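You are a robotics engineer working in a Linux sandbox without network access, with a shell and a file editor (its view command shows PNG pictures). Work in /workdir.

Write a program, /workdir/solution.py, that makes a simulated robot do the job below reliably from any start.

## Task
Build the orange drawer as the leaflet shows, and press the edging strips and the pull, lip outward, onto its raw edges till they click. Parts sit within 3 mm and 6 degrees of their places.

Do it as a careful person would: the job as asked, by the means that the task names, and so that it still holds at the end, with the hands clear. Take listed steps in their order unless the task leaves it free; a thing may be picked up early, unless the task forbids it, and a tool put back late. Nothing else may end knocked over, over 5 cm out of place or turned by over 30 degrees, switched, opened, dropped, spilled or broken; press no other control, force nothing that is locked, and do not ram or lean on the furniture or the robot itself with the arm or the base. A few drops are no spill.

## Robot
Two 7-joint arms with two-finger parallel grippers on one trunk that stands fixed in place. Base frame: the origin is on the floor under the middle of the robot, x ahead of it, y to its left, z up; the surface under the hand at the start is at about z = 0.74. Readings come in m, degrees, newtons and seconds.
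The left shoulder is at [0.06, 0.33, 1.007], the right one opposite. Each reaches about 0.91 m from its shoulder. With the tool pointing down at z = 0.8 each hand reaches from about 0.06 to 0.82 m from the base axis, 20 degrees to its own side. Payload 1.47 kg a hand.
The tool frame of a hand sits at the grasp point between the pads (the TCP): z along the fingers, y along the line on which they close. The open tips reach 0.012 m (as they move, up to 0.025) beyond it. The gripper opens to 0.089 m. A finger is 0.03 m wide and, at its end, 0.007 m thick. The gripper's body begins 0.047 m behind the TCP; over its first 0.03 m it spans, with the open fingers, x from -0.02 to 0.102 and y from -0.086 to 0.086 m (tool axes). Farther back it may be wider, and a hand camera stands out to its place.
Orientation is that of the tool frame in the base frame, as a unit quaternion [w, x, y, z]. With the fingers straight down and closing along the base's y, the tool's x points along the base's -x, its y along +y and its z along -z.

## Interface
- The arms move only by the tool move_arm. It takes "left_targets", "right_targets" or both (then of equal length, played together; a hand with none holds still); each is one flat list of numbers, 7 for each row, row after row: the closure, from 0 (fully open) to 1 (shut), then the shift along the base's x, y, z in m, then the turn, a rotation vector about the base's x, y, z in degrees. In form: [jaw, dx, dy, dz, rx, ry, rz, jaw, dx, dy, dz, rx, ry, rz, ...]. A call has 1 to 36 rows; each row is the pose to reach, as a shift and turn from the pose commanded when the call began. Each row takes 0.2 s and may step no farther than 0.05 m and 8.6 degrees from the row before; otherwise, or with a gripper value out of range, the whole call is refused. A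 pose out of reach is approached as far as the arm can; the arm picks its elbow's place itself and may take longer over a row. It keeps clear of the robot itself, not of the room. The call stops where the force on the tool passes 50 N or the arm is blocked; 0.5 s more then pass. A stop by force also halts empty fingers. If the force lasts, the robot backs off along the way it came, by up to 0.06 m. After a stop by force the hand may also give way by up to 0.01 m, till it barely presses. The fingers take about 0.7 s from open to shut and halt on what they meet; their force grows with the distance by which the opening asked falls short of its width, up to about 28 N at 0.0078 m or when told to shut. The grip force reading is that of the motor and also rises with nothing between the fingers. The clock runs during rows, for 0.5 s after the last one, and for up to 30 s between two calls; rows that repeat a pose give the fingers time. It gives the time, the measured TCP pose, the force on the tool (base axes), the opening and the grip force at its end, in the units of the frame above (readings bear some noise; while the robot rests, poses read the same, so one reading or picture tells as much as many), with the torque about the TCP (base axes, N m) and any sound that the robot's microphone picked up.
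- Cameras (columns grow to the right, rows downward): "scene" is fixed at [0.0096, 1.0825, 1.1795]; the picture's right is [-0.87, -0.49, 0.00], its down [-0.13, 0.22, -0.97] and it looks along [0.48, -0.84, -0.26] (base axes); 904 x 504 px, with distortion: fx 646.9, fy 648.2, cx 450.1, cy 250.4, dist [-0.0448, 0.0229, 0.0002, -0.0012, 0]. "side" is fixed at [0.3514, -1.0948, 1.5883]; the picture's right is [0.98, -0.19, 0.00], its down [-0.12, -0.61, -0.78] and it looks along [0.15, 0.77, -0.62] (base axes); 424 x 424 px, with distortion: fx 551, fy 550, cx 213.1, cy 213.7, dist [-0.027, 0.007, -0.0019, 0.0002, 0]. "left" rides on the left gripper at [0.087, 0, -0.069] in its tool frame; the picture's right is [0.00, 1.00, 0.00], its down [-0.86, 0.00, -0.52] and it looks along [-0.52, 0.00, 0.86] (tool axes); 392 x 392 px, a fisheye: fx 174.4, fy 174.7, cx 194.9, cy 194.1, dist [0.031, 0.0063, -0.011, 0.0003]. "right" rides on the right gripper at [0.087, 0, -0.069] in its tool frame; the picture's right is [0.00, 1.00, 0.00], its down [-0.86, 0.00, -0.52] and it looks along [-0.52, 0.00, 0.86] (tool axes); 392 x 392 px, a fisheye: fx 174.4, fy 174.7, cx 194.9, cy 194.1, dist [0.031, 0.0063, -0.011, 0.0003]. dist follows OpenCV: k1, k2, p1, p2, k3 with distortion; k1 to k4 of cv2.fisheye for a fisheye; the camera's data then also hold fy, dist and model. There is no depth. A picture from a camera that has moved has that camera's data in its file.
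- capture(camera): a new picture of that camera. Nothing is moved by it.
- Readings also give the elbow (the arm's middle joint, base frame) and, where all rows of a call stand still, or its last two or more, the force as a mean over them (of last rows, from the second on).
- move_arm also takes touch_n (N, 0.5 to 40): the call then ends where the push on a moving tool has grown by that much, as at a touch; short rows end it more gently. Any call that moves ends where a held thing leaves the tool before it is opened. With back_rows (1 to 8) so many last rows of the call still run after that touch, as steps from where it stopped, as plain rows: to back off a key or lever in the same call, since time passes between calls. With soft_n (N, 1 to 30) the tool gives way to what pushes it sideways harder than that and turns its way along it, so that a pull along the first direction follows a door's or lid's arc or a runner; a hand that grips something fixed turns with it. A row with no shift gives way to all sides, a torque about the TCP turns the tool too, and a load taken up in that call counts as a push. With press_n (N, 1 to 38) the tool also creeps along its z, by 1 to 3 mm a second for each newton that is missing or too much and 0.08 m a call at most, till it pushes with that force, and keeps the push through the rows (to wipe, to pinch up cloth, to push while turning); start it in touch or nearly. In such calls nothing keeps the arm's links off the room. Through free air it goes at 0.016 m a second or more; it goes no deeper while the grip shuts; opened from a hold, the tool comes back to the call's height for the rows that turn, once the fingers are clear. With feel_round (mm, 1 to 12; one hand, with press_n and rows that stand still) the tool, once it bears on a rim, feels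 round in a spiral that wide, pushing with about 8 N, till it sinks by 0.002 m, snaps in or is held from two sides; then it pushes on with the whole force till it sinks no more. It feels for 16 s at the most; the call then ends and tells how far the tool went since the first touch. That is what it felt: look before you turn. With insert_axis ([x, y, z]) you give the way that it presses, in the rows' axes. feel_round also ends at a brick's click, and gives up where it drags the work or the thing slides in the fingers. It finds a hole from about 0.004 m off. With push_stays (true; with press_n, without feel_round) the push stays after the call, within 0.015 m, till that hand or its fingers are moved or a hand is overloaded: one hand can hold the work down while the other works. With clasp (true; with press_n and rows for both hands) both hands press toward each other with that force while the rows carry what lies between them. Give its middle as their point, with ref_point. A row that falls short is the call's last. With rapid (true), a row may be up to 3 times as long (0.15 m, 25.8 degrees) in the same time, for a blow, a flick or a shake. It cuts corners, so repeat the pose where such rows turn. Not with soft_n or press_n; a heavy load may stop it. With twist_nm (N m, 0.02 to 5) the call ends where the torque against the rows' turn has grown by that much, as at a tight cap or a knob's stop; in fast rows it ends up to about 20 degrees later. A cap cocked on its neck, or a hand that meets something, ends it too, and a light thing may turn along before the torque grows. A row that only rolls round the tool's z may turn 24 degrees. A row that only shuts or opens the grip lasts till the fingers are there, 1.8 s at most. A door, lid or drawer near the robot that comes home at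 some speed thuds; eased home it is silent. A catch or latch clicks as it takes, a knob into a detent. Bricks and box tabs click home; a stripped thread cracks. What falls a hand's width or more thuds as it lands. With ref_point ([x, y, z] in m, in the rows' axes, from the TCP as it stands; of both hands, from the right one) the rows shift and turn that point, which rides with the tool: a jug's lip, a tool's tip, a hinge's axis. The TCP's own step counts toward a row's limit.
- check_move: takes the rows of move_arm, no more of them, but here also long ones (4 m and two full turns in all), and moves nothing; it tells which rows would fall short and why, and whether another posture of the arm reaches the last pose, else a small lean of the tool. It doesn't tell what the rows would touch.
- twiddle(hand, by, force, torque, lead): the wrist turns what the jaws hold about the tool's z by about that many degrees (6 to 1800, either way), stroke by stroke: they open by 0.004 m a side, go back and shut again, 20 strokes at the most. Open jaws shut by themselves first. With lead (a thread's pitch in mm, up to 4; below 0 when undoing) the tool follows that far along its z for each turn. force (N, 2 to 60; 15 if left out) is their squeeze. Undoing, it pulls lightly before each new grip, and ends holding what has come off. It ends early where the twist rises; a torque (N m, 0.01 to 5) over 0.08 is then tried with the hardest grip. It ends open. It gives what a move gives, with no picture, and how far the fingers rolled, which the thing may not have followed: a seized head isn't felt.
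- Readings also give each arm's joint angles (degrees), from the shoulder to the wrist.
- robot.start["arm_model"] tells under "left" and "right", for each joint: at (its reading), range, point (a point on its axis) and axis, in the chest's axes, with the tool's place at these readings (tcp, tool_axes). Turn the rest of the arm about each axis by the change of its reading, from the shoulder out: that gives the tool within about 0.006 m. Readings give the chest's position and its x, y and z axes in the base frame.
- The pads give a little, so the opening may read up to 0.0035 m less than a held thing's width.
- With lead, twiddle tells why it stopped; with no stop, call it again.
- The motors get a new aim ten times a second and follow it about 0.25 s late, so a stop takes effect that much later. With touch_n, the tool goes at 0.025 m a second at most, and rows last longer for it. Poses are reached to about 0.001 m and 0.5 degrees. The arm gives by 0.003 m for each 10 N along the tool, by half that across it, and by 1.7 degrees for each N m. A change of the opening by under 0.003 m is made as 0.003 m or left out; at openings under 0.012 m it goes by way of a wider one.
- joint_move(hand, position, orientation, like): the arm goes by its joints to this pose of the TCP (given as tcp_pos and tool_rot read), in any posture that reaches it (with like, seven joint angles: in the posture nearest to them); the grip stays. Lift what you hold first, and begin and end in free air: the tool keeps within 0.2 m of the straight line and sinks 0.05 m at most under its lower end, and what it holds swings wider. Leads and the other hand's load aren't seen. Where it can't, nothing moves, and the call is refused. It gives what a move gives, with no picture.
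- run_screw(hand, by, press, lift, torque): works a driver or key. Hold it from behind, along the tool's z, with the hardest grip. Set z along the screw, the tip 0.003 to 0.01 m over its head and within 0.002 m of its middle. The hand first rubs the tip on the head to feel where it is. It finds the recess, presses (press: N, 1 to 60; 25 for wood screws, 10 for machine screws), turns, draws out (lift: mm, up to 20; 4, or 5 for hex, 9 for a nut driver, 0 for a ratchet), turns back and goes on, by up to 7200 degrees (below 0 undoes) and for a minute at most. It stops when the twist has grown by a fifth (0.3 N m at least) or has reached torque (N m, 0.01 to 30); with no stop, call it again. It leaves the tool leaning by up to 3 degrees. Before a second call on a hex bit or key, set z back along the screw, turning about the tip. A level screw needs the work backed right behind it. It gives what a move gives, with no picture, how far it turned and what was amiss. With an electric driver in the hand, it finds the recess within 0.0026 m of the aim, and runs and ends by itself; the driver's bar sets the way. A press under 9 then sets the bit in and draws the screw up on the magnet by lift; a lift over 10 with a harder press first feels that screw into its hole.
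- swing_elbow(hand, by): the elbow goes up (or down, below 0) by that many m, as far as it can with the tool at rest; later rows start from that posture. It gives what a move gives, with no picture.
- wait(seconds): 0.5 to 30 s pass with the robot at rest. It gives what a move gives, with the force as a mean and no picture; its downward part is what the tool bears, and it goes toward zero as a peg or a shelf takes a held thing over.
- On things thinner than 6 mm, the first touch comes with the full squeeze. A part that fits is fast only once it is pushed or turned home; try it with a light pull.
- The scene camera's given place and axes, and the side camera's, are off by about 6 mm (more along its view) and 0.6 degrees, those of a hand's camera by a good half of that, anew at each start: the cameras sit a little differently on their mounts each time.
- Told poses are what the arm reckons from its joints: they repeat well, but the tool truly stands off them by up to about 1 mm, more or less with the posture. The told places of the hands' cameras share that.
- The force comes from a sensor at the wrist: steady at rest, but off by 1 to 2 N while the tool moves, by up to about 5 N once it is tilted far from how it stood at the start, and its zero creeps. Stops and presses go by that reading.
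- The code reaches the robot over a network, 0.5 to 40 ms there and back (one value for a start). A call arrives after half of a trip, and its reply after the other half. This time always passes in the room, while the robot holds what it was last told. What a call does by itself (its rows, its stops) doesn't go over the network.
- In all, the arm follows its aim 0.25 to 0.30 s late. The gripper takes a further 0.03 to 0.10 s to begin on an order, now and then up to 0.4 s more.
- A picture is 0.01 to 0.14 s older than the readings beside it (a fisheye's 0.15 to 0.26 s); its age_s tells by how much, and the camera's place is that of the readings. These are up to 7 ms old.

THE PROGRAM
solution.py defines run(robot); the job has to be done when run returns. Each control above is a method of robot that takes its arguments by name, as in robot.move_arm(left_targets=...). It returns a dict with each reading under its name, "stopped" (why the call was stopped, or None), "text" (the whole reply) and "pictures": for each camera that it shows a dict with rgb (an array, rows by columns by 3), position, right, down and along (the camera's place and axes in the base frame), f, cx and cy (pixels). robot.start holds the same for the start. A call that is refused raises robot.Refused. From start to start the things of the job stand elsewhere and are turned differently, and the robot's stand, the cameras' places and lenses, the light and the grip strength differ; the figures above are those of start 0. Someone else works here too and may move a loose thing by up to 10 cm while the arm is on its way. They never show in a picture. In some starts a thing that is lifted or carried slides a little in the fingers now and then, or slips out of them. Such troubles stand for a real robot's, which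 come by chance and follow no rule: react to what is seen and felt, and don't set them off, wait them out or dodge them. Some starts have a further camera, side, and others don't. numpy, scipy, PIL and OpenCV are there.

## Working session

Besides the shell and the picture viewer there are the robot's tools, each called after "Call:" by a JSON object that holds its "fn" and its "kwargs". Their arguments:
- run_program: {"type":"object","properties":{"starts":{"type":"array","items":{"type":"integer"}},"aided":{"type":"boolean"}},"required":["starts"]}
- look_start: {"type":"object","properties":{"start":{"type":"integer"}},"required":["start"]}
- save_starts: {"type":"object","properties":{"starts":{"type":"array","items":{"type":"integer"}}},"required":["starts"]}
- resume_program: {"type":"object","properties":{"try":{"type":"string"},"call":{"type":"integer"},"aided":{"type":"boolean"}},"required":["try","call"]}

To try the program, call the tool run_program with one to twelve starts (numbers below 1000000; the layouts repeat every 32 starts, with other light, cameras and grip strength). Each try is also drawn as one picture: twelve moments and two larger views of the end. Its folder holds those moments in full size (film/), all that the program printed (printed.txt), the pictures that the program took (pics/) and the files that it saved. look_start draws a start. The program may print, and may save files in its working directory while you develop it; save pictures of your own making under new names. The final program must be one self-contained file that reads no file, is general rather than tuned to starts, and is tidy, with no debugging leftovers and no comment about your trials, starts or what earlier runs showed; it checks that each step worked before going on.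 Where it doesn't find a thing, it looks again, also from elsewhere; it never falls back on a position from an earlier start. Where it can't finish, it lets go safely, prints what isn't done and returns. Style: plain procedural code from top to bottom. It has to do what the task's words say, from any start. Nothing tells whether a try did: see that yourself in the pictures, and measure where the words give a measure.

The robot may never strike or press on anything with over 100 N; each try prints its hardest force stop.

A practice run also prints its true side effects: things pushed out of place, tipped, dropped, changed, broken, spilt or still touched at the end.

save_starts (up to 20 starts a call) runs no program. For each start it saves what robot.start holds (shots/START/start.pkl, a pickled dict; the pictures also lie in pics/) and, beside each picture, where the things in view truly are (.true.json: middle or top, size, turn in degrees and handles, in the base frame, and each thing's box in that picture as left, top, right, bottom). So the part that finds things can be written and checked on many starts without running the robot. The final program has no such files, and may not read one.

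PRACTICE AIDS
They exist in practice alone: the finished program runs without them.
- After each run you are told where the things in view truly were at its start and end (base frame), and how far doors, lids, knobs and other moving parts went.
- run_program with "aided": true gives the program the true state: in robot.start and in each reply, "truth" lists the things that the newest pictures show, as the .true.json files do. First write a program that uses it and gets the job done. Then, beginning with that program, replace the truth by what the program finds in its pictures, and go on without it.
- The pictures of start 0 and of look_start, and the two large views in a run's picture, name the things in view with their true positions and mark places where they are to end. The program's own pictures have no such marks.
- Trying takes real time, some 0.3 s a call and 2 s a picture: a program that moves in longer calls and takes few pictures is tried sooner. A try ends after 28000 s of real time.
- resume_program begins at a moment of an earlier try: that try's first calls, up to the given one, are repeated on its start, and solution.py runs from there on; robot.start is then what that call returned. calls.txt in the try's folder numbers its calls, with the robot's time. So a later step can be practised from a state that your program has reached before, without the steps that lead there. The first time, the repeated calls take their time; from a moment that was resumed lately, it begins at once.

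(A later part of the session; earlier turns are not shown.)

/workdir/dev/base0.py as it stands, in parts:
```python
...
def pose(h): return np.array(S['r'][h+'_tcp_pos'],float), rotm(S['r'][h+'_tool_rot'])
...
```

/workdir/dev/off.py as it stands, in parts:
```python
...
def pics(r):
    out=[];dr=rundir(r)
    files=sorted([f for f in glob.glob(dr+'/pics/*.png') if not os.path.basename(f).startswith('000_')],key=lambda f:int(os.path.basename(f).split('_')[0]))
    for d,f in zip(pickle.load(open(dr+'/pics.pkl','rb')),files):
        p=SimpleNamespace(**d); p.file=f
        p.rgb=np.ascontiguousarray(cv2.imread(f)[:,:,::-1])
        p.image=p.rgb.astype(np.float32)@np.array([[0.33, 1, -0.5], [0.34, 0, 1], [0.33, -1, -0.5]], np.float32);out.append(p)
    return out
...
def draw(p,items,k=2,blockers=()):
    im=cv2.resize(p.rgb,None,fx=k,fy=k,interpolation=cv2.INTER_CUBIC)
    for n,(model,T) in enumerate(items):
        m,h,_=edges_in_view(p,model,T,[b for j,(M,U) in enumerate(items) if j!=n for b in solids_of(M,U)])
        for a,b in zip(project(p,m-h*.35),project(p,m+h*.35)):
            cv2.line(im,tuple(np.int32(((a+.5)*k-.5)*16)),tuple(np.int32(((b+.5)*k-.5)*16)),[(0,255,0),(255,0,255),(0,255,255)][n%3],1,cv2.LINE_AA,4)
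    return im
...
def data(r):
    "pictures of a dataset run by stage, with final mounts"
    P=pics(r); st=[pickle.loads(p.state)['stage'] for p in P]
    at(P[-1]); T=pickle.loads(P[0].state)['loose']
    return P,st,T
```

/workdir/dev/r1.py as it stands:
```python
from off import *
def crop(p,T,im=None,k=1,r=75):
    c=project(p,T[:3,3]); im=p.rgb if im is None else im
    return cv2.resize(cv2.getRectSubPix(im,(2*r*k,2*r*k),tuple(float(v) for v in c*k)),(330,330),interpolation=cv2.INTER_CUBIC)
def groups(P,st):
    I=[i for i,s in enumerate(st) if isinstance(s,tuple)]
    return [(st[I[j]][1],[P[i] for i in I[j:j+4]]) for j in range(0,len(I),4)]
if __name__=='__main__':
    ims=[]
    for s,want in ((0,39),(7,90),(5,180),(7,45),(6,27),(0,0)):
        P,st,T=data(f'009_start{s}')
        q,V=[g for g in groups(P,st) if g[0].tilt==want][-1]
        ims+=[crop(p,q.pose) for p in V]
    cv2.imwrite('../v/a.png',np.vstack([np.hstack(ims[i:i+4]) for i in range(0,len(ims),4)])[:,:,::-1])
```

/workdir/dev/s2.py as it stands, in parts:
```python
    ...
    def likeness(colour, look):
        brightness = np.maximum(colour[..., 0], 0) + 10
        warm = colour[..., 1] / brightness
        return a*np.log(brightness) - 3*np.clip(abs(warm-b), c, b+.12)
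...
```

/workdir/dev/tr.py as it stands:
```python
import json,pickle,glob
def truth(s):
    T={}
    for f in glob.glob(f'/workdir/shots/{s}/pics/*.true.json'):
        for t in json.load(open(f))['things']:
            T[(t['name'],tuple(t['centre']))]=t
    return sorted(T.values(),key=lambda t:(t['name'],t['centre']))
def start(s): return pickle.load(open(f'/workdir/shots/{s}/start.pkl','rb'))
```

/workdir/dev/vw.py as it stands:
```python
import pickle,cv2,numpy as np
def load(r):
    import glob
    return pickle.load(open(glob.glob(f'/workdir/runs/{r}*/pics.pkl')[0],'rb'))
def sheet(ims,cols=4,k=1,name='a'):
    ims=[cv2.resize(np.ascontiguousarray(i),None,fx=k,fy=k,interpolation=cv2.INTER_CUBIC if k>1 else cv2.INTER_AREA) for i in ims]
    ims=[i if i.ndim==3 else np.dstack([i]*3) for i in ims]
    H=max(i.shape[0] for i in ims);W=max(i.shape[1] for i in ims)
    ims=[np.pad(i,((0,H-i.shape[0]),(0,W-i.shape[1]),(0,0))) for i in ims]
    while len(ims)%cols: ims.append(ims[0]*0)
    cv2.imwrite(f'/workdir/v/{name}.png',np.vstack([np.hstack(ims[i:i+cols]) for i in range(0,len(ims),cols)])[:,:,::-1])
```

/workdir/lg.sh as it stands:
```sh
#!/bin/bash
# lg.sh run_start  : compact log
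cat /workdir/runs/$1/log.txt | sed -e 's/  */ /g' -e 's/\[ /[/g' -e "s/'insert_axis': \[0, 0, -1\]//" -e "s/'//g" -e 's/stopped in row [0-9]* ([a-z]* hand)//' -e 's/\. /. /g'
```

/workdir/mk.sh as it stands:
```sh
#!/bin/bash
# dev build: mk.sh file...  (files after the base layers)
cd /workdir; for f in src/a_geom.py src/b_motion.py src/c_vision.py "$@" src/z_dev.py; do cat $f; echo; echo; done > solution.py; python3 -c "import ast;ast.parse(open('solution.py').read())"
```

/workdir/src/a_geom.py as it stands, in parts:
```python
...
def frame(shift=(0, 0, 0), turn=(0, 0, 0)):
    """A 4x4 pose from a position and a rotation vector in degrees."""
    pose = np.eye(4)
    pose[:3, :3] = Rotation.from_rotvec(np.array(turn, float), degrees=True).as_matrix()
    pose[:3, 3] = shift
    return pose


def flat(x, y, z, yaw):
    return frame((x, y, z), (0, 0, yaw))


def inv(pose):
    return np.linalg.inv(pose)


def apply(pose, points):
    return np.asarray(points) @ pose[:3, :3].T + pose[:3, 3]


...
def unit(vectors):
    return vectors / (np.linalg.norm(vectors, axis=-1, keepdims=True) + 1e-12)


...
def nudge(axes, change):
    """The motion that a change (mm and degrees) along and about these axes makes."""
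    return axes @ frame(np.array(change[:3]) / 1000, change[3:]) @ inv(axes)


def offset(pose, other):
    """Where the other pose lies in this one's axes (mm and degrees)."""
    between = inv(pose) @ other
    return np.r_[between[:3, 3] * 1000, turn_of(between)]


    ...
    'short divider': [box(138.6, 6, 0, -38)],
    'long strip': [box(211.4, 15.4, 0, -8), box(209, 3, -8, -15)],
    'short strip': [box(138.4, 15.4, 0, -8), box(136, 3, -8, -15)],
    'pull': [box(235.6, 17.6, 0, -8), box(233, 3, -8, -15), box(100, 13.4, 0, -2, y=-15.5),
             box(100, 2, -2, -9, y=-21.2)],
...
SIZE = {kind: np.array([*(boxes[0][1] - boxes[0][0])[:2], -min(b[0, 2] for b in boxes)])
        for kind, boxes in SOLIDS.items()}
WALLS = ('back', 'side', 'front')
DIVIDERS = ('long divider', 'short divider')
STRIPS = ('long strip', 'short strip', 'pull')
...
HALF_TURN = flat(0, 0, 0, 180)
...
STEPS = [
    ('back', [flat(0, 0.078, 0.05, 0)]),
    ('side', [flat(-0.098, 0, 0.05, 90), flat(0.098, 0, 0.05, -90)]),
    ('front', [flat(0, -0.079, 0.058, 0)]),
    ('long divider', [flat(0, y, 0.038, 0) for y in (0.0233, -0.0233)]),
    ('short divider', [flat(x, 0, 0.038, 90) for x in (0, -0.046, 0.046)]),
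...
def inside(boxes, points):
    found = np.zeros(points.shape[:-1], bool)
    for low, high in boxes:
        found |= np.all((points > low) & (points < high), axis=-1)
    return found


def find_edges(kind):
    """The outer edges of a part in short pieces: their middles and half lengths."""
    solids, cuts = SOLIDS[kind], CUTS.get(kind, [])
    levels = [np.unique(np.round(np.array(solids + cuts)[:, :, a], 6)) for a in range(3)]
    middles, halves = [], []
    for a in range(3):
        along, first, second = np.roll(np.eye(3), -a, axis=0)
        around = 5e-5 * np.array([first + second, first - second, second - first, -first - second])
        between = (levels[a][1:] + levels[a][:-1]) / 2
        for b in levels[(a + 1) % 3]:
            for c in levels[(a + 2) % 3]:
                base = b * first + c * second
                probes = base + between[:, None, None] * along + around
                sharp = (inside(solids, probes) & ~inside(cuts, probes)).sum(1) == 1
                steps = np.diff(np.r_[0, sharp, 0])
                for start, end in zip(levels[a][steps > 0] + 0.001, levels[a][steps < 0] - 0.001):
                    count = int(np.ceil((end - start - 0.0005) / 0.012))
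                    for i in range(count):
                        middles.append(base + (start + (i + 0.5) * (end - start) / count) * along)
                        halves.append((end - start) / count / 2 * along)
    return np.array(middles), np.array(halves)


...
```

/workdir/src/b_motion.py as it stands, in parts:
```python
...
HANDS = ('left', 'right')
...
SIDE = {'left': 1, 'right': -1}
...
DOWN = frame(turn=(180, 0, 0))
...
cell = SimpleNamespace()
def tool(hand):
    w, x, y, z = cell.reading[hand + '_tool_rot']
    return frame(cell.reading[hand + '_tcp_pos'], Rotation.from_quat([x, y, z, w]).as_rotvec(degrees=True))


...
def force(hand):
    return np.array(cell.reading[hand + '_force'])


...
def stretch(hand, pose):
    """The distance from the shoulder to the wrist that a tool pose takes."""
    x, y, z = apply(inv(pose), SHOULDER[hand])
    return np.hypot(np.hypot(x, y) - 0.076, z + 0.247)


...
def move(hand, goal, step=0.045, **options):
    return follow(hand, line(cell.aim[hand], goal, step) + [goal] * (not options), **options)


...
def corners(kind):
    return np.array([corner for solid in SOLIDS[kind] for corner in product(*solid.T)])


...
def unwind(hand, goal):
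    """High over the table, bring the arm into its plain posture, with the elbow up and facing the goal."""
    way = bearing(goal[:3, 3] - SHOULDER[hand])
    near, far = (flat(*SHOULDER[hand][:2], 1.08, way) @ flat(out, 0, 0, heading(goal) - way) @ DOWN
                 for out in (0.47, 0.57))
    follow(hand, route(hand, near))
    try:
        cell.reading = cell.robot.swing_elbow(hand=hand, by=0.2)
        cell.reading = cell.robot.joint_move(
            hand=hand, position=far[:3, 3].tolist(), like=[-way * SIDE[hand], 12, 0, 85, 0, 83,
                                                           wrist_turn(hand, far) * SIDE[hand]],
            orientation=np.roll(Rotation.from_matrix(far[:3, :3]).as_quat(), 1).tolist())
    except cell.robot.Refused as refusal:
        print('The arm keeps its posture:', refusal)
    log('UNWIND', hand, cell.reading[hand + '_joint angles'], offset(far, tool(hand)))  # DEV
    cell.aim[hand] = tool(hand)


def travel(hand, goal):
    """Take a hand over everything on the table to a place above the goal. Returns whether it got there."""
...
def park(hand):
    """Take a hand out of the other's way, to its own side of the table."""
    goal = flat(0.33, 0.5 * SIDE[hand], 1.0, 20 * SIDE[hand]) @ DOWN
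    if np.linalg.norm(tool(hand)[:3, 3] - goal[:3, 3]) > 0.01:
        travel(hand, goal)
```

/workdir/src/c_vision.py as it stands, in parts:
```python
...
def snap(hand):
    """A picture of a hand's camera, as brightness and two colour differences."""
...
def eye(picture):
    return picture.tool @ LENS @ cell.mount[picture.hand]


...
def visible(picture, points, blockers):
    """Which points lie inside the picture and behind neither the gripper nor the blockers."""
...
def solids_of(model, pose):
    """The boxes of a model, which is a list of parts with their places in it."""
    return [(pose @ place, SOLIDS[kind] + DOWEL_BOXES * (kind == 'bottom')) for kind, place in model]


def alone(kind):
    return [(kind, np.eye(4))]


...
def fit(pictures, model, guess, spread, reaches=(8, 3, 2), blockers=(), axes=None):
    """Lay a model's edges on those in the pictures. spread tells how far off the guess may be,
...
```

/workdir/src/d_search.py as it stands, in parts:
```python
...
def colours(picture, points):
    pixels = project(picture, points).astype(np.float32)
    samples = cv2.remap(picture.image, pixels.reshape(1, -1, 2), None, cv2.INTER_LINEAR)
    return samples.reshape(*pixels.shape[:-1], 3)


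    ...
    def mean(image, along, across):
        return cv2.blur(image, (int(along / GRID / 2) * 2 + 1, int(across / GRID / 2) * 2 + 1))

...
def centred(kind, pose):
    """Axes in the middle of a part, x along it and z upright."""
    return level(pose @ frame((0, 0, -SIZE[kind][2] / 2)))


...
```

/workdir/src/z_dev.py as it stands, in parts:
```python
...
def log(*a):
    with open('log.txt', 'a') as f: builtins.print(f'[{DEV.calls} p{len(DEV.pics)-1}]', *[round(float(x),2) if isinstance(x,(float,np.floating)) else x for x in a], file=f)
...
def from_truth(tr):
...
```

View /workdir/v/a.png

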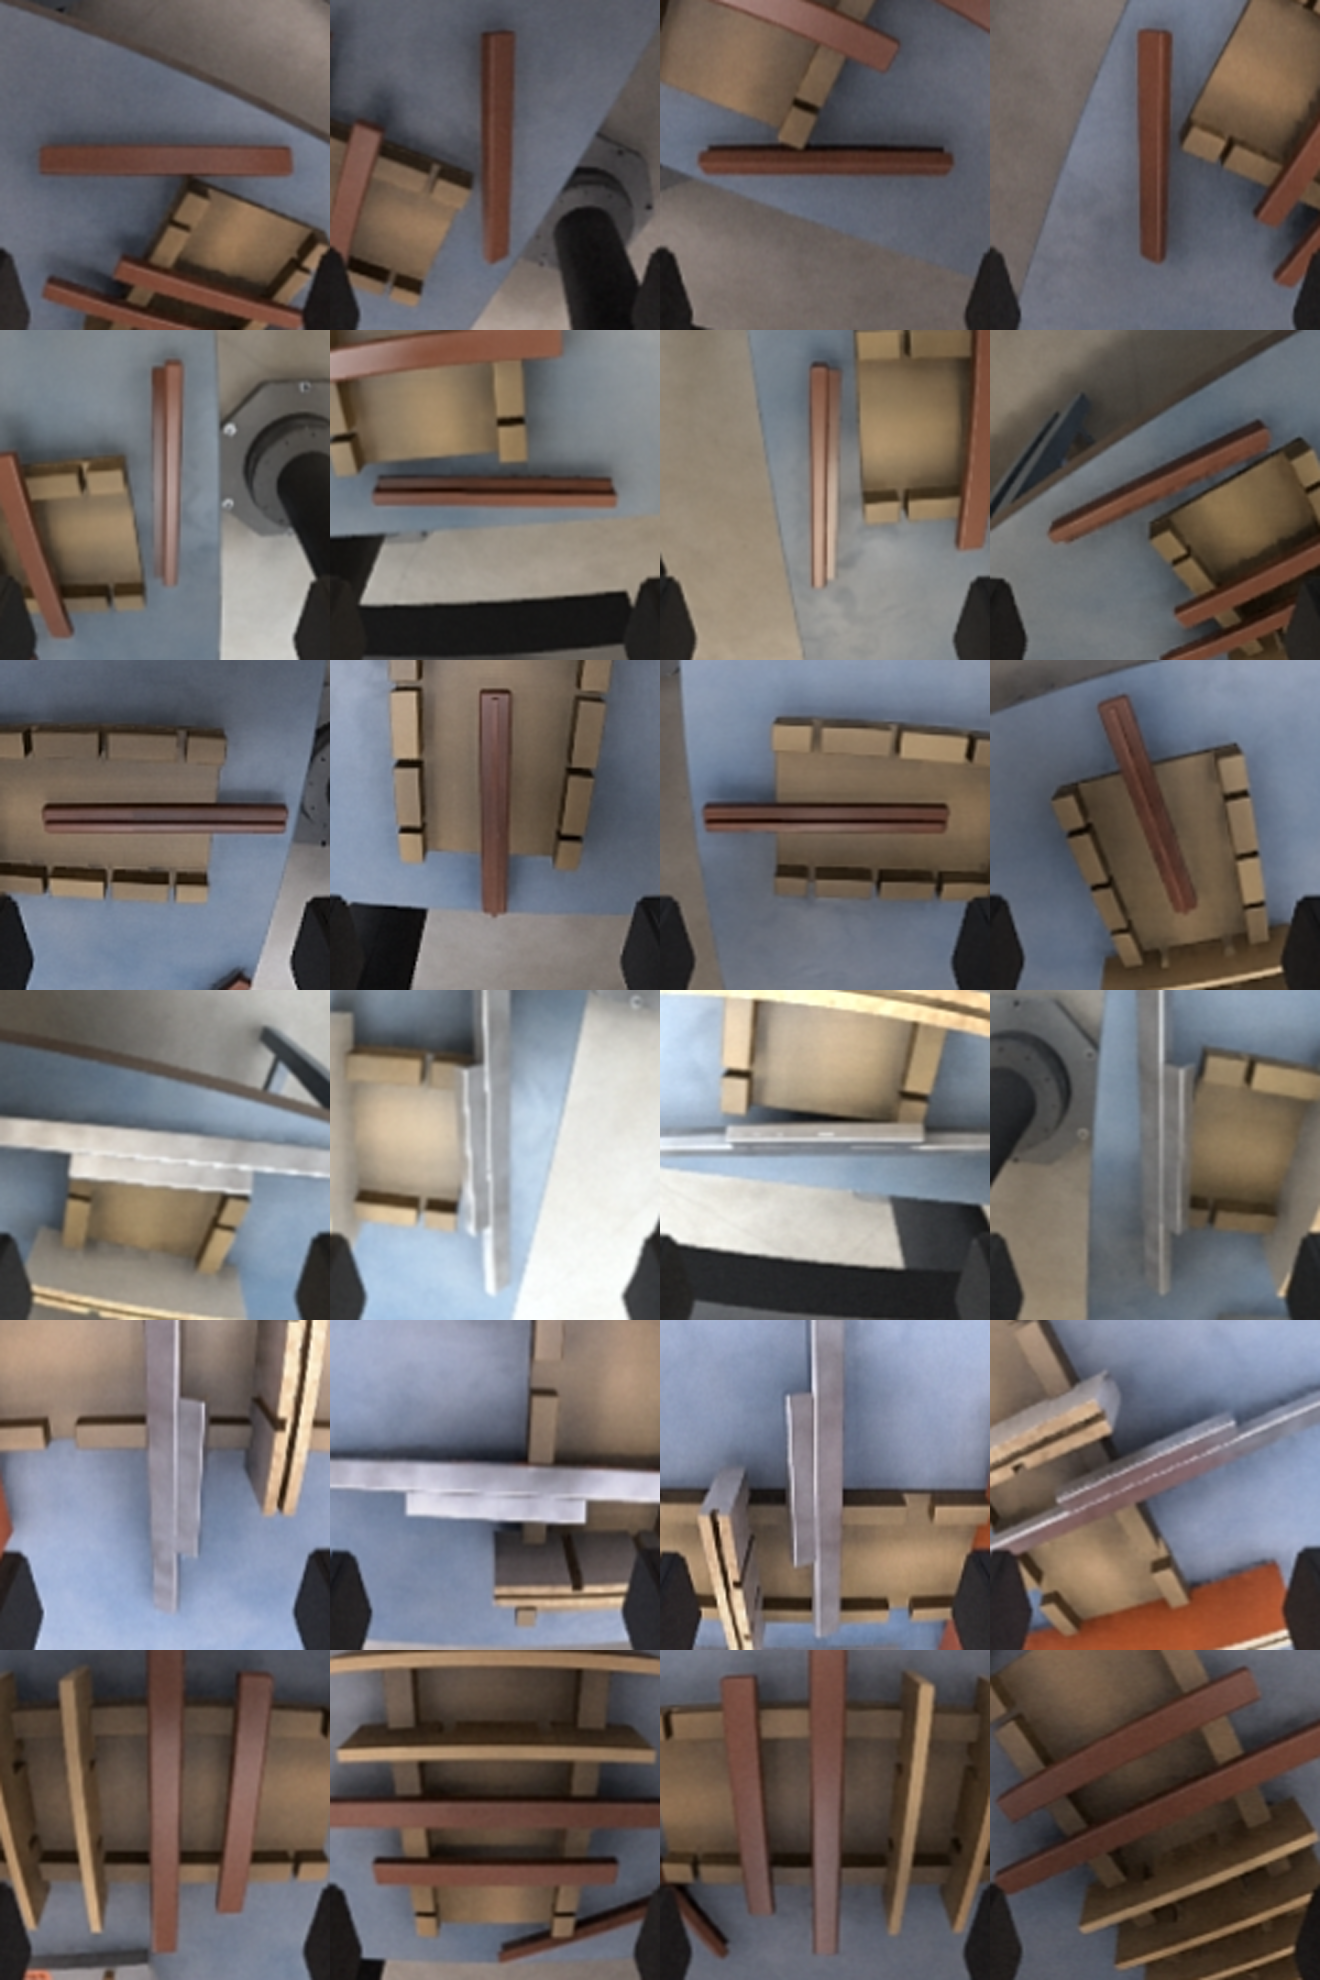

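```bash
cd /workdir/dev && cat > r2.py <<'E'
from r1 import *
rng=np.random.default_rng(0)
def tilt(T): return np.degrees(np.arccos(np.clip(T[2,2],-1,1)))
for d in sorted(glob.glob('../runs/009*'))[int(sys.argv[1])::2]:
    P,st,T=data(d.split('/')[-1])
    for q,V in groups(P,st):
        t=time.time()
        others=[b for o in T if o.tilt<5 and np.linalg.norm((o.pose-q.pose)[:3,3])>.001 for b in solids_of(alone(o.kind),o.pose)]
        C=centred(q.kind,q.pose); C=nudge(C,rng.normal(size=6)*[2,1,2,0,0,.7])@C
        R=[]
        for flip in ((0,180) if q.kind=='pull' else (0,)):
            for roll in np.arange(-180,180,22.5):
                G=C@flat(0,0,0,flip)@frame(turn=(roll,0,0))@frame((0,0,.006))
                s=fit(V,alone(q.kind),G,(2,2,3,4,2.5,1),(8,3,2),others,C)
                R.append(((s.weights-.4).sum(),s.score,tilt(s.pose),s.pose))
        R.sort(key=lambda r:-r[0]); b=R[0]
        alt=[r for r in R if min(np.linalg.norm(offset(b[3]@h,r[3])[3:]) for h in ([np.eye(4)]+[HALF_TURN]*(q.kind!='pull')))>18][0]
        print(d[-7:],q.kind[:5],q.tilt,'| %.0f %.2f t%.0f | alt %.0f %.2f t%.0f'%(*b[:3],*alt[:3]),'z%.0f'%(b[3][2,3]*1000-740),round(time.time()-t))
E
export OMP_NUM_THREADS=1 OPENBLAS_NUM_THREADS=1; (python3 r2.py 0 > /tmp/a0 & python3 r2.py 1 > /tmp/a1; wait); cat /tmp/a0 /tmp/a1
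```

```text
_start0 pull 0 | 74 0.70 t0 | alt 46 0.53 t112 z28 1
_start0 long  0 | 79 0.79 t3 | alt 53 0.55 t123 z30 0
_start0 short 39 | 65 0.77 t37 | alt 64 0.67 t102 z13 0
start13 pull 0 | 68 0.68 t3 | alt 35 0.50 t111 z29 1
start13 short 0 | 70 0.87 t1 | alt 51 0.62 t103 z14 0
start13 short 180 | 83 0.76 t103 | alt 76 0.72 t121 z2 0
start23 pull 0 | 73 0.70 t0 | alt 42 0.51 t112 z29 1
start23 short 0 | 65 0.83 t0 | alt 54 0.63 t104 z15 0
start23 short 90 | 59 0.65 t92 | alt 45 0.59 t169 z7 0
start28 pull 5 | 73 0.70 t5 | alt 48 0.53 t110 z24 1
start28 short 0 | 68 0.86 t0 | alt 63 0.67 t104 z15 0
start28 short 0 | 56 0.77 t5 | alt 54 0.61 t131 z29 0
_start5 pull 6 | 71 0.69 t6 | alt 41 0.51 t114 z26 1
_start5 short 0 | 72 0.88 t4 | alt 59 0.65 t104 z15 0
_start5 short 180 | 88 0.78 t106 | alt 83 0.76 t123 z8 0
_start7 pull 45 | 78 0.67 t46 | alt 56 0.54 t106 z13 1
_start7 long  0 | 80 0.79 t2 | alt 58 0.57 t131 z29 0
_start7 short 90 | 86 0.77 t94 | alt 65 0.67 t170 z7 0
start12 pull 36 | 42 0.55 t39 | alt 25 0.46 t112 z13 1
start12 long  0 | 87 0.82 t0 | alt 62 0.59 t105 z15 0
start12 short 0 | 40 0.66 t1 | alt 28 0.52 t108 z29 0
start17 pull 0 | 70 0.69 t2 | alt 47 0.53 t110 z30 1
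start17 short 0 | 69 0.86 t5 | alt 56 0.64 t105 z15 0
start17 long  0 | 82 0.80 t0 | alt 61 0.59 t107 z30 0
start17 short 6 | 62 0.81 t6 | alt 51 0.61 t106 z23 0
start25 pull 43 | 81 0.68 t46 | alt 54 0.53 t107 z12 1
start25 short 0 | 54 0.76 t1 | alt 32 0.53 t134 z29 0
_start4 pull 16 | 79 0.74 t16 | alt 42 0.51 t99 z14 1
_start4 short 0 | 68 0.85 t3 | alt 57 0.64 t103 z15 0
_start4 short 0 | 59 0.80 t1 | alt 48 0.59 t130 z29 0
_start6 pull 27 | 62 0.64 t27 | alt 61 0.55 t145 z25 1
_start6 short 0 | 65 0.83 t2 | alt 57 0.63 t132 z15 0
_start6 short 0 | 55 0.77 t3 | alt 34 0.54 t124 z28 0
_start8 pull 0 | 86 0.76 t0 | alt 52 0.54 t111 z28 1
_start8 short 0 | 67 0.84 t1 | alt 50 0.61 t104 z15 0
_start8 long  0 | 68 0.73 t2 | alt 48 0.55 t108 z28 0
_start8 short 90 | 72 0.73 t93 | alt 56 0.64 t166 z7 0
```

```bash
cd /workdir/dev && cat > r3.py <<'E'
from r1 import *
ims=[]
for s_,want in ((5,180),(13,180),(7,90)):
    P,st,T=data(f'009_start{s_}')
    q,V=[g for g in groups(P,st) if g[0].tilt==want][-1]
    C=centred(q.kind,q.pose)
    R=[]
    for roll in ((180,) if want==180 else (90,-90)):
        G=C@frame(turn=(roll,0,0))@frame((0,0,.0075))
        s=fit(V,alone(q.kind),G,(2,1,1,1,.5,1),(3,3,2),[],C); R.append(s)
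    s=max(R,key=lambda s:s.score); print((s.weights-.4).sum(),s.score,s.change,len(s.weights))
    ims+=[crop(p,s.pose@frame((.05,0,-.007)),draw(p,[(alone(q.kind),s.pose)],7),7,24) for p in V]
cv2.imwrite('../v/a.png',np.vstack([np.hstack(ims[i:i+4]) for i in range(0,len(ims),4)])[:,:,::-1])
E
python3 r3.py
```

```text
80.6216270472248 0.7394086625949777 [ 0.03 -0.04  2.33  0.44  0.15 -0.25] 231
66.45697778407555 0.6812800766554982 [-0.13 -0.21  0.48 -0.49 -0.11 -0.28] 229
75.72299957207998 0.7635268271808779 [ 0.27  0.07 -0.47 -0.59 -0.03 -0.28] 202
```

View /workdir/v/a.png

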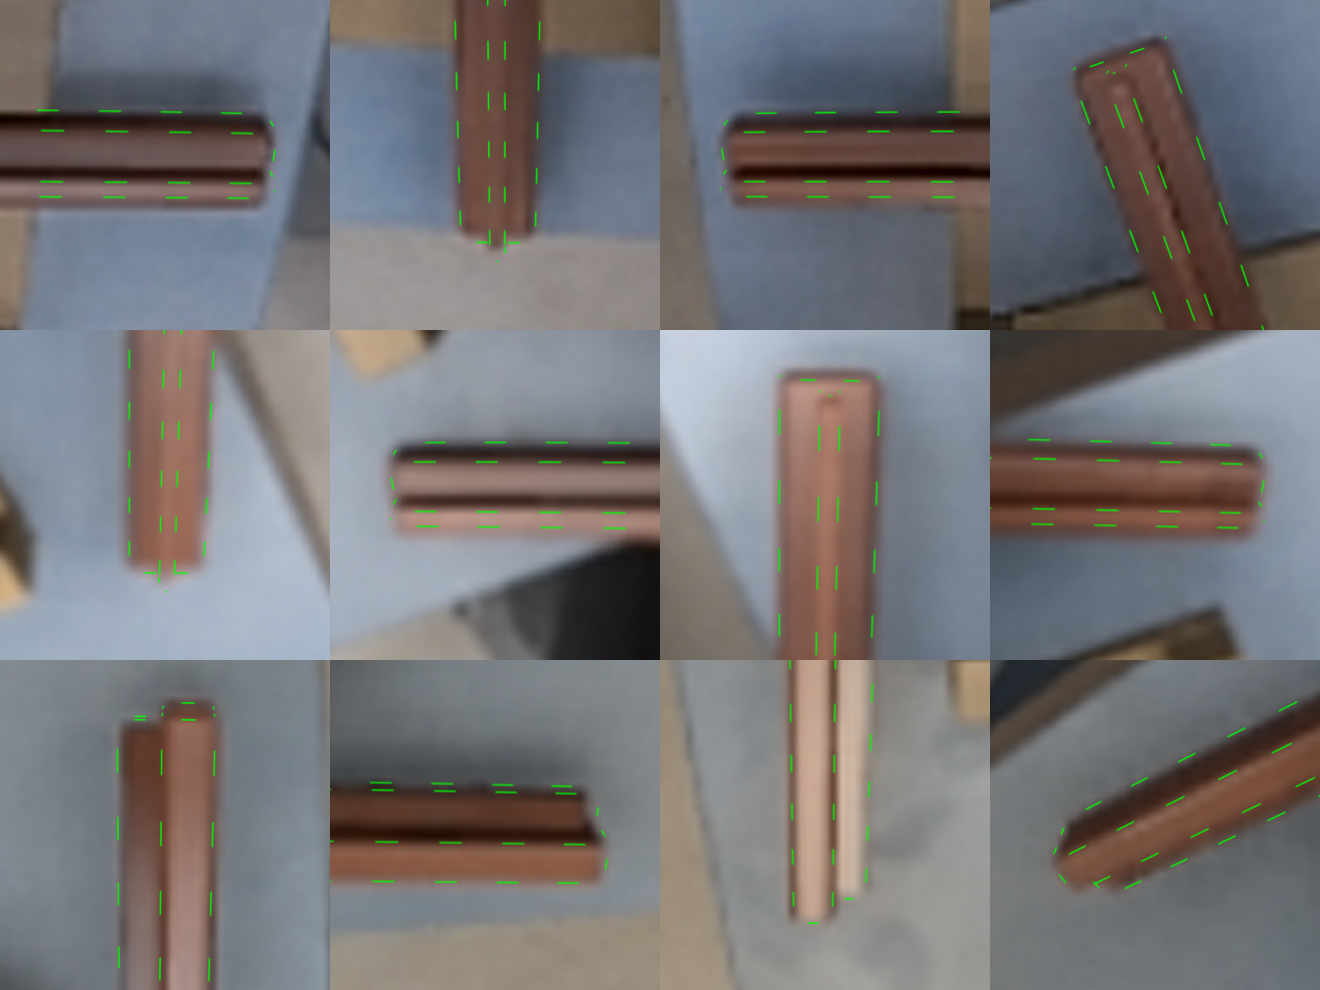

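```bash
cd /workdir && sed -i 's/box(209, 3, -8, -15)/box(203.4, 3, -8, -15)/; s/box(136, 3, -8, -15)/box(130.4, 3, -8, -15)/; s/box(233, 3, -8, -15)/box(227.6, 3, -8, -15)/' src/a_geom.py && python3 - <<'E'
s=open('/workdir/src/a_geom.py').read()
s=s.replace("""                sharp = (inside(solids, probes) & ~inside(cuts, probes)).sum(1) == 1
""","""                filled = (inside(solids, probes) & ~inside(cuts, probes)).sum(1)
                sharp = (filled == 1) | (filled == 3) & (kind in STRIPS)
""").replace('The outer edges of a part','The edges of a part')
open('/workdir/src/a_geom.py','w').write(s)
E
cd dev && cat > r2.py <<'E'
from r1 import *
rng=np.random.default_rng(0)
def tilt(T): return np.degrees(np.arccos(np.clip(T[2,2],-1,1)))
def outline_misfit(pictures, kind, pose):
    """By how many mm the red in the pictures is wider or narrower than the strip's outline."""
    out=[]
    for p in pictures:
        o=apply(inv(pose),eye(p)[:3,3]); a=unit(np.cross(o-[0,0,-.006],[1,0,0]))
        span=(corners(kind)-[0,0,-.006])@a
        s=np.arange(-.016,.0161,.0005)
        pts=apply(pose,np.linspace(-.4,.4,9)[:,None,None]*[SIZE[kind][0],0,0]+s[:,None]*a+[0,0,-.006])
        ok=visible(p,pts[:,32],[])
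        red=np.median(likeness(colours(p,pts[ok]),'red'),0)
        ins=(s>span.min())&(s<span.max())
        out.append(((red>.25)!=ins).sum()*.5)
    return np.mean(out)
for d in sorted(glob.glob('../runs/009*'))[int(sys.argv[1])::2]:
    P,st,T=data(d.split('/')[-1]); out=d[-2:]
    for q,V in groups(P,st):
        others=[b for o in T if o.tilt<5 and np.linalg.norm((o.pose-q.pose)[:3,3])>.001 for b in solids_of(alone(o.kind),o.pose)]
        C=centred(q.kind,q.pose); C=nudge(C,rng.normal(size=6)*[2,1,2,0,0,.7])@C
        R=[]
        for flip in ((0,180) if q.kind=='pull' else (0,)):
            for roll in np.arange(-180,180,15):
                G=C@flat(0,0,0,flip)@frame(turn=(roll,0,0))@frame((0,0,.006))
                s=fit(V,alone(q.kind),G,(2,2,3,2,2.5,1),(8,3,2),others,C)
                R.append(((s.weights-.45).sum(),s.score,tilt(s.pose),outline_misfit(V,q.kind,s.pose) if q.kind!='pull' else 0,s.pose))
        R.sort(key=lambda r:-r[0]); b=R[0]
        alt=[r for r in R if min(np.linalg.norm(offset(b[-1]@h,r[-1])[3:]) for h in ([np.eye(4)]+[HALF_TURN]*(q.kind!='pull')))>18][0]
        out+=f' || {q.kind[0]}{q.tilt}'+' %.0f %.2f t%.0f m%.1f / %.0f %.2f t%.0f m%.1f'%(*b[:4],*alt[:4])
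    print(out)
E
export OMP_NUM_THREADS=1 OPENBLAS_NUM_THREADS=1; (python3 r2.py 0 > /tmp/a0 & python3 r2.py 1 > /tmp/a1; wait); cat /tmp/a0 /tmp/a1
```

```text
t0 || p0 62 0.70 t0 m0.0 / 22 0.53 t25 m0.0 || l0 69 0.79 t1 m3.2 / 48 0.69 t18 m3.0 || s39 58 0.78 t38 m2.0 / 44 0.63 t103 m2.1
13 || p0 56 0.68 t2 m0.0 / 15 0.51 t20 m0.0 || s0 63 0.87 t1 m1.5 / 36 0.71 t17 m2.0 || s180 64 0.71 t104 m1.4 / 63 0.70 t179 m1.5
23 || p0 62 0.70 t1 m0.0 / 30 0.57 t10 m0.0 || s0 57 0.83 t0 m1.9 / 41 0.73 t18 m1.6 || s90 47 0.65 t96 m1.6 / 35 0.69 t18 m1.5
28 || p5 61 0.70 t5 m0.0 / 22 0.53 t26 m0.0 || s0 61 0.86 t0 m1.8 / 45 0.75 t19 m1.1 || s0 49 0.77 t1 m2.2 / 46 0.76 t18 m2.0
t5 || p6 59 0.69 t6 m0.0 / 28 0.55 t27 m0.0 || s0 65 0.88 t3 m1.9 / 35 0.59 t104 m1.4 || s180 79 0.76 t180 m1.4 / 71 0.74 t103 m1.0
t7 || p45 64 0.67 t46 m0.0 / 32 0.55 t52 m0.0 || l0 70 0.79 t1 m3.9 / 57 0.73 t18 m3.9 || s90 77 0.77 t93 m2.4 / 57 0.65 t159 m3.8
12 || p36 28 0.54 t39 m0.0 / 3 0.46 t30 m0.0 || l0 77 0.82 t0 m3.2 / 37 0.56 t106 m3.1 || s0 33 0.67 t0 m3.6 / 19 0.57 t19 m3.2
17 || p0 58 0.69 t2 m0.0 / 29 0.57 t11 m0.0 || s0 61 0.86 t2 m1.9 / 39 0.72 t19 m1.6 || l0 72 0.80 t0 m1.8 / 32 0.54 t106 m1.1 || s6 55 0.82 t6 m2.1 / 30 0.57 t105 m1.2
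25 || p43 68 0.68 t46 m0.0 / 25 0.50 t107 m0.0 || s0 46 0.76 t1 m2.2 / 39 0.71 t18 m1.8
t4 || p16 68 0.73 t17 m0.0 / 23 0.54 t18 m0.0 || s0 61 0.85 t3 m1.5 / 43 0.75 t18 m0.8 || s0 52 0.80 t1 m1.4 / 42 0.73 t19 m1.0
t6 || p27 60 0.68 t30 m0.0 / 26 0.55 t25 m0.0 || s0 58 0.83 t1 m2.1 / 46 0.76 t18 m1.9 || s0 47 0.76 t1 m1.8 / 29 0.65 t18 m1.2
t8 || p0 75 0.76 t0 m0.0 / 27 0.56 t1 m0.0 || s0 58 0.84 t0 m2.9 / 27 0.56 t104 m2.5 || l0 58 0.73 t1 m3.2 / 35 0.62 t19 m2.8 || s90 69 0.74 t92 m2.5 / 45 0.64 t97 m4.9
```

```bash
cd /workdir && cat > dev/t5.py <<'E'
def run(robot):
    vars(cell).update(robot=robot, reading=robot.start, clicks=0, jaw={h: .03 for h in HANDS}, held={h: None for h in HANDS}, mount={h: np.eye(4) for h in HANDS}, built=alone('bottom'), turning_x=.5, stage='first')
    cell.aim = {h: tool(h) for h in HANDS}
    log([j['range'] for j in robot.start['arm_model']['left']['joints']] if 'joints' in robot.start['arm_model']['left'] else robot.start['arm_model']['left'])
    def at(hand, x, roll, back=.019, z=.95): return frame((x,0,z), (-roll*SIDE[hand],0,0)) @ frame((0,0,back)) @ DOWN
    for x, z, roll, dx in ((.42,.95,45,.028),(.42,.9,45,-.028),(.42,.92,67,.028),(.42,.93,90,.028),(.5,.93,90,-.028),(.42,.92,35,.04)):
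        for h in HANDS: park(h)
        for h in HANDS:
            travel(h, at(h, x+dx*SIDE[h], roll, .09, z))
        for h in HANDS:
            g = at(h, x+dx*SIDE[h], roll, .019, z)
            move(h, g, .01)
            log(x, z, roll, dx, h, offset(g, tool(h)), cell.reading[h+'_joint angles'], force(h))
        snap('left'); snap('right')
    for h in HANDS: park(h); log(cell.reading[h+'_joint angles'])
E
./mk.sh dev/t5.py
```

```text
(no output)
```

Call:
{"fn": "run_program", "kwargs": {"starts": [18]}}

```text
start 18: the program ran to its end; ended at 119 s after 52 calls; force stops 0; side effects: none; picture: runs/010_start18/film.png
truly, at the start (base frame, m): drawer bottom middle [0.384, 0.097, 0.753], turned -52.0 degrees; orange drawer front middle [0.48, 0.415, 0.775], turned -90.0 degrees; long drawer back middle [0.425, 0.415, 0.771], turned -90.0 degrees; slotted drawer side middle [0.571, 0.202, 0.765], turned 93.0 degrees; slotted drawer side middle [0.552, 0.454, 0.765], turned 71.0 degrees; long divider middle [0.499, -0.165, 0.765], turned -90.0 degrees; long divider middle [0.538, -0.165, 0.765], turned -90.0 degrees; short divider middle [0.382, -0.165, 0.765], turned -90.0 degrees; short divider middle [0.421, -0.151, 0.765], turned -90.0 degrees; short divider middle [0.46, -0.165, 0.765], turned -90.0 degrees; short edging strip middle [0.207, -0.127, 0.747], turned -83.0 degrees; short edging strip middle [0.304, -0.165, 0.761], turned -90.0 degrees; long edging strip middle [0.343, -0.165, 0.761], turned -90.0 degrees; edge pull strip middle [0.259, 0.415, 0.761], turned -90.0 degrees; leaflet middle [0.754, 0.112, 0.873], turned -96.0 degrees
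truly, at the end (base frame, m): drawer bottom middle [0.384, 0.097, 0.753], turned -52.0 degrees; orange drawer front middle [0.48, 0.415, 0.775], turned -90.0 degrees; long drawer back middle [0.425, 0.415, 0.771], turned -90.0 degrees; slotted drawer side middle [0.571, 0.202, 0.765], turned 93.0 degrees; slotted drawer side middle [0.552, 0.454, 0.765], turned 71.0 degrees; long divider middle [0.499, -0.165, 0.765], turned -90.0 degrees; long divider middle [0.538, -0.165, 0.765], turned -90.0 degrees; short divider middle [0.382, -0.165, 0.765], turned -90.0 degrees; short divider middle [0.421, -0.151, 0.765], turned -90.0 degrees; short divider middle [0.46, -0.165, 0.765], turned -90.0 degrees; short edging strip middle [0.207, -0.127, 0.747], turned -83.0 degrees; short edging strip middle [0.304, -0.165, 0.761], turned -90.0 degrees; long edging strip middle [0.343, -0.165, 0.761], turned -90.0 degrees; edge pull strip middle [0.259, 0.415, 0.761], turned -90.0 degrees
```

```bash
cd /workdir && ./lg.sh 010_start18 | cut -c1-260
```

```text
[0 p-1] {at: [92.81, -26.0, -69.79, 121.29, -26.05, 70.19, -145.76], range: [[-175.0, 175.0], [-116.0, 118.0], [-175.0, 175.0], [-3.0, 181.0], [-175.0, 175.0], [-95.0, 178.0], [-175.0, 175.0]], point: [[0.06, 0.33, 0.0], [0.06, 0.33, 0.0], [0.0663, 0.4583, 0.2
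[7 p-1] 0.42 0.95 45 0.03 left [0.1 0.07 0.12 -0.03 -0.11 -0.04] [62.1, -4.4, -35.0, 132.0, 57.9, 44.9, -13.8] [0.2 -0.3 0.2]
[8 p-1] 0.42 0.95 45 0.03 right [-0.2 -0.07 0.26 -0.08 -0.09 -0.21] [59.1, -14.8, -26.4, 142.6, 55.2, 37.9, -9.4] [-0.1 0.1 0.1]
[15 p1] 0.42 0.9 45 -0.03 left [0.9 0.35 -0.16 0.08 0.17 0.19] [80.4, -10.6, -46.7, 144.2, 63.4, 32.5, -19.8] [0.4 -0.5 -0.2]
[16 p1] 0.42 0.9 45 -0.03 right [0.3 -0.35 -0.02 -0.08 0. 0. ] [56.2, 2.2, -29.2, 133.2, 67.5, 44.0, -23.9] [-0.1 -0.2 0. ]
[23 p3] 0.42 0.92 67 0.03 left [0.2 -0.53 0.1 0.16 0. 0. ] [118.7, -39.1, -92.4, 138.6, 60.9, 26.9, -36.7] [0.2 -0.4 0. ]
[24 p3] 0.42 0.92 67 0.03 right [0.1 0.52 -0.66 -0.1 -0.19 0.13] [107.6, -34.2, -80.3, 147.7, 73.1, 28.1, -43.8] [-0.3 0. 0. ]
[31 p5] 0.42 0.93 90 0.03 left [0.2 0.1 -0.6 0. 0. 0. ] [116.1, -74.5, -97.7, 139.6, 49.7, 22.9, -47.6] [0.3 -0.7 -0.4]
[32 p5] 0.42 0.93 90 0.03 right [0.1 0.4 0.4 0.16 0.08 0.08] [111.5, -72.0, -95.1, 148.7, 62.3, 21.2, -58.7] [-0.1 0. 0.3]
[39 p7] 0.5 0.93 90 -0.03 left [0.6 -0.3 0. 0.16 0. 0.16] [119.6, -70.3, -99.9, 134.3, 53.0, 27.8, -48.8] [0.1 -0.6 -0.3]
[40 p7] 0.5 0.93 90 -0.03 right [-0.5 0.1 -0.1 0.16 -0. 0.16] [131.7, -55.6, -112.2, 121.2, 65.7, 44.9, -52.5] [-0.2 -0.1 0.1]
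[47 p9] 0.42 0.92 35 0.04 left [0.1 0.41 -0.24 -0.17 -0.03 0.11] [50.6, 1.3, -21.4, 128.1, 48.4, 43.0, -5.1] [0.5 -0.2 -0.2]
[48 p9] 0.42 0.92 35 0.04 right [0.6 0.1 0.13 -0.09 -0.03 -0.11] [52.8, -12.0, -16.0, 142.9, 45.2, 35.2, 1.8] [0. 0. 0.2]
[51 p11] [9.8, -38.2, -33.6, 139.0, -20.7, 75.3, 7.8]
[52 p11] [5.5, -36.5, -30.4, 139.2, -18.2, 74.3, 5.3]
[52 p11] real time 96.78 cpu 0.65
```

```bash
cd /workdir/dev && python3 -c "
from off import *
P=pics('010_start18'); F=sorted(glob.glob('../runs/010_start18/film/*')); print(len(F),F[:3])
sheet([P[i].rgb for i in (0,1,6,7)]+[cv2.resize(cv2.imread(F[i])[:,:,::-1],(392,392)) for i in (1,5,7,9)],4)
"
```

```text
12 ['../runs/010_start18/film/00_0s.png', '../runs/010_start18/film/01_13s.png', '../runs/010_start18/film/02_26s.png']
```

View /workdir/v/a.png

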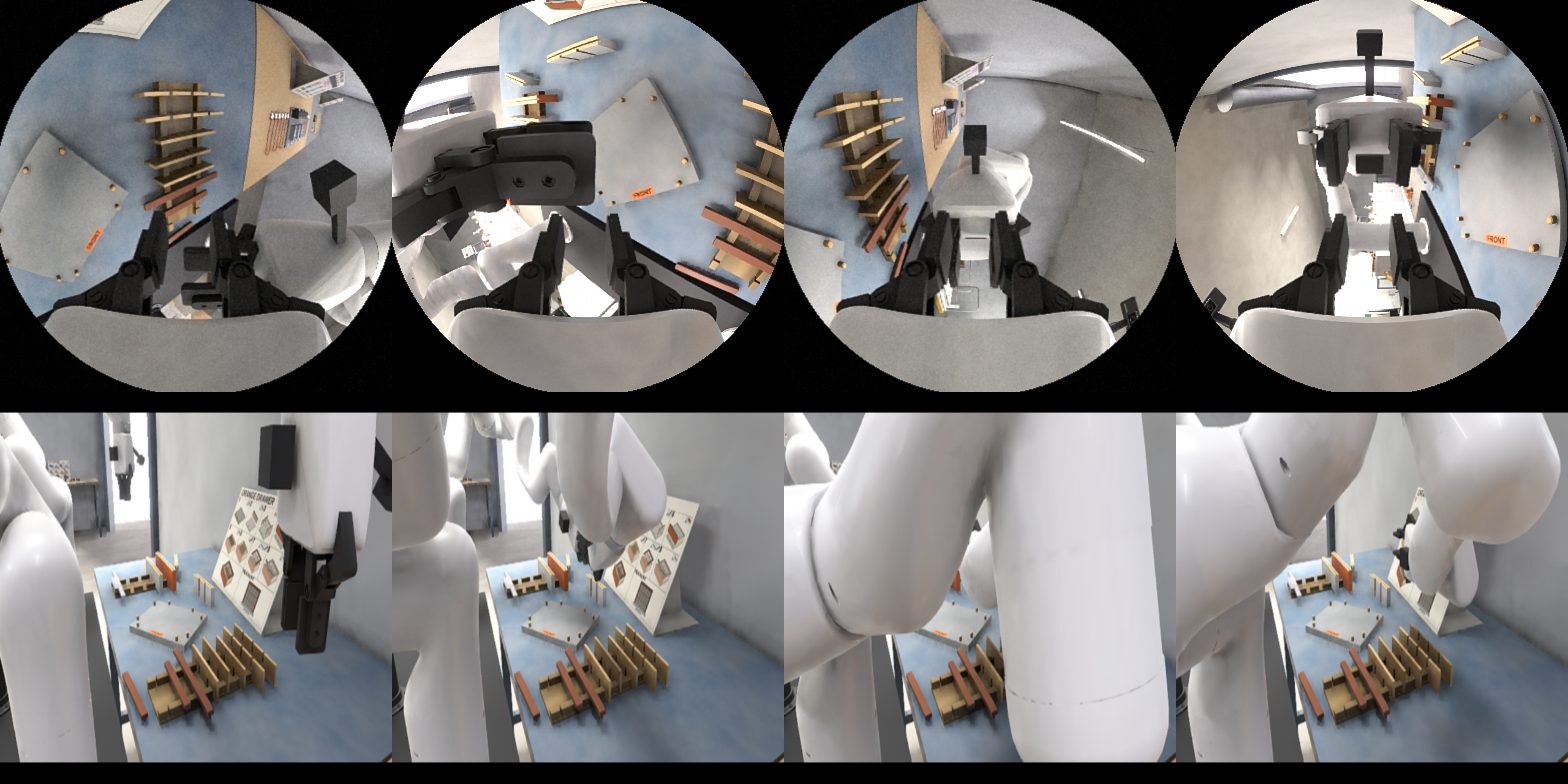

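```bash
cd /workdir/dev && cat > e1.py <<'E'
from off import *
from tr import truth,start
ims=[]
for s in range(32):
    T=from_truth(truth(s)); B=[p for p in T if p.kind=='bottom'][0].pose
    def need(kinds,hand):
        for d in np.arange(0,.3,.005):
            if max(stretch(hand,frame((-d,0,.015))@B@pl@DOWN) for k,ps in STEPS if k in kinds for pl in ps)<=.635: return round(d*1000)
    n=(need(WALLS,'left'),need(DIVIDERS,'right'),need(STRIPS[:2],'right'))
    if max(n)<30:
        if max(n): print(s,n,end='; ')
        continue
    S=start(s); X,Y=np.meshgrid(np.arange(1.0,.2,-.003),np.arange(.6,-.5,-.003),indexing='ij'); P=np.stack([X,Y,X*0+.74],-1)
    cam='side' if 'side' in S['pictures'] else 'scene'
    cam='left'; c=S['pictures'][cam]; L=(P-c['position'])@np.array([c['right'],c['down'],c['along']]).T
    r=np.hypot(L[...,0],L[...,1]); a=np.arctan2(r,L[...,2]); k=a*np.polyval([*c['dist'][::-1],1],np.minimum(a,1.3)**2)/r
    im=cv2.remap(c['rgb'],(L[...,0]*k*c['f']+c['cx']).astype('f'),(L[...,1]*k*c['f']+c['cy']).astype('f'),1)
    pts=apply(frame((-max(n)/1000,0,0))@B,[(.106,.086,0),(-.106,.086,0),(-.106,-.086,0),(.106,-.086,0)])
    cv2.polylines(im,[np.int32(np.c_[.6-pts[:,1],1-pts[:,0]]/.003)],True,(255,0,0)); cv2.putText(im,f'{s} {n}',(5,20),0,.6,(255,255,0),2); ims.append(im)
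sheet(ims,4)
E
python3 e1.py
```

```text
1 (0, 0, 5); 15 (0, 0, 5); 21 (0, 0, 10); 28 (20, 0, 0); 
```

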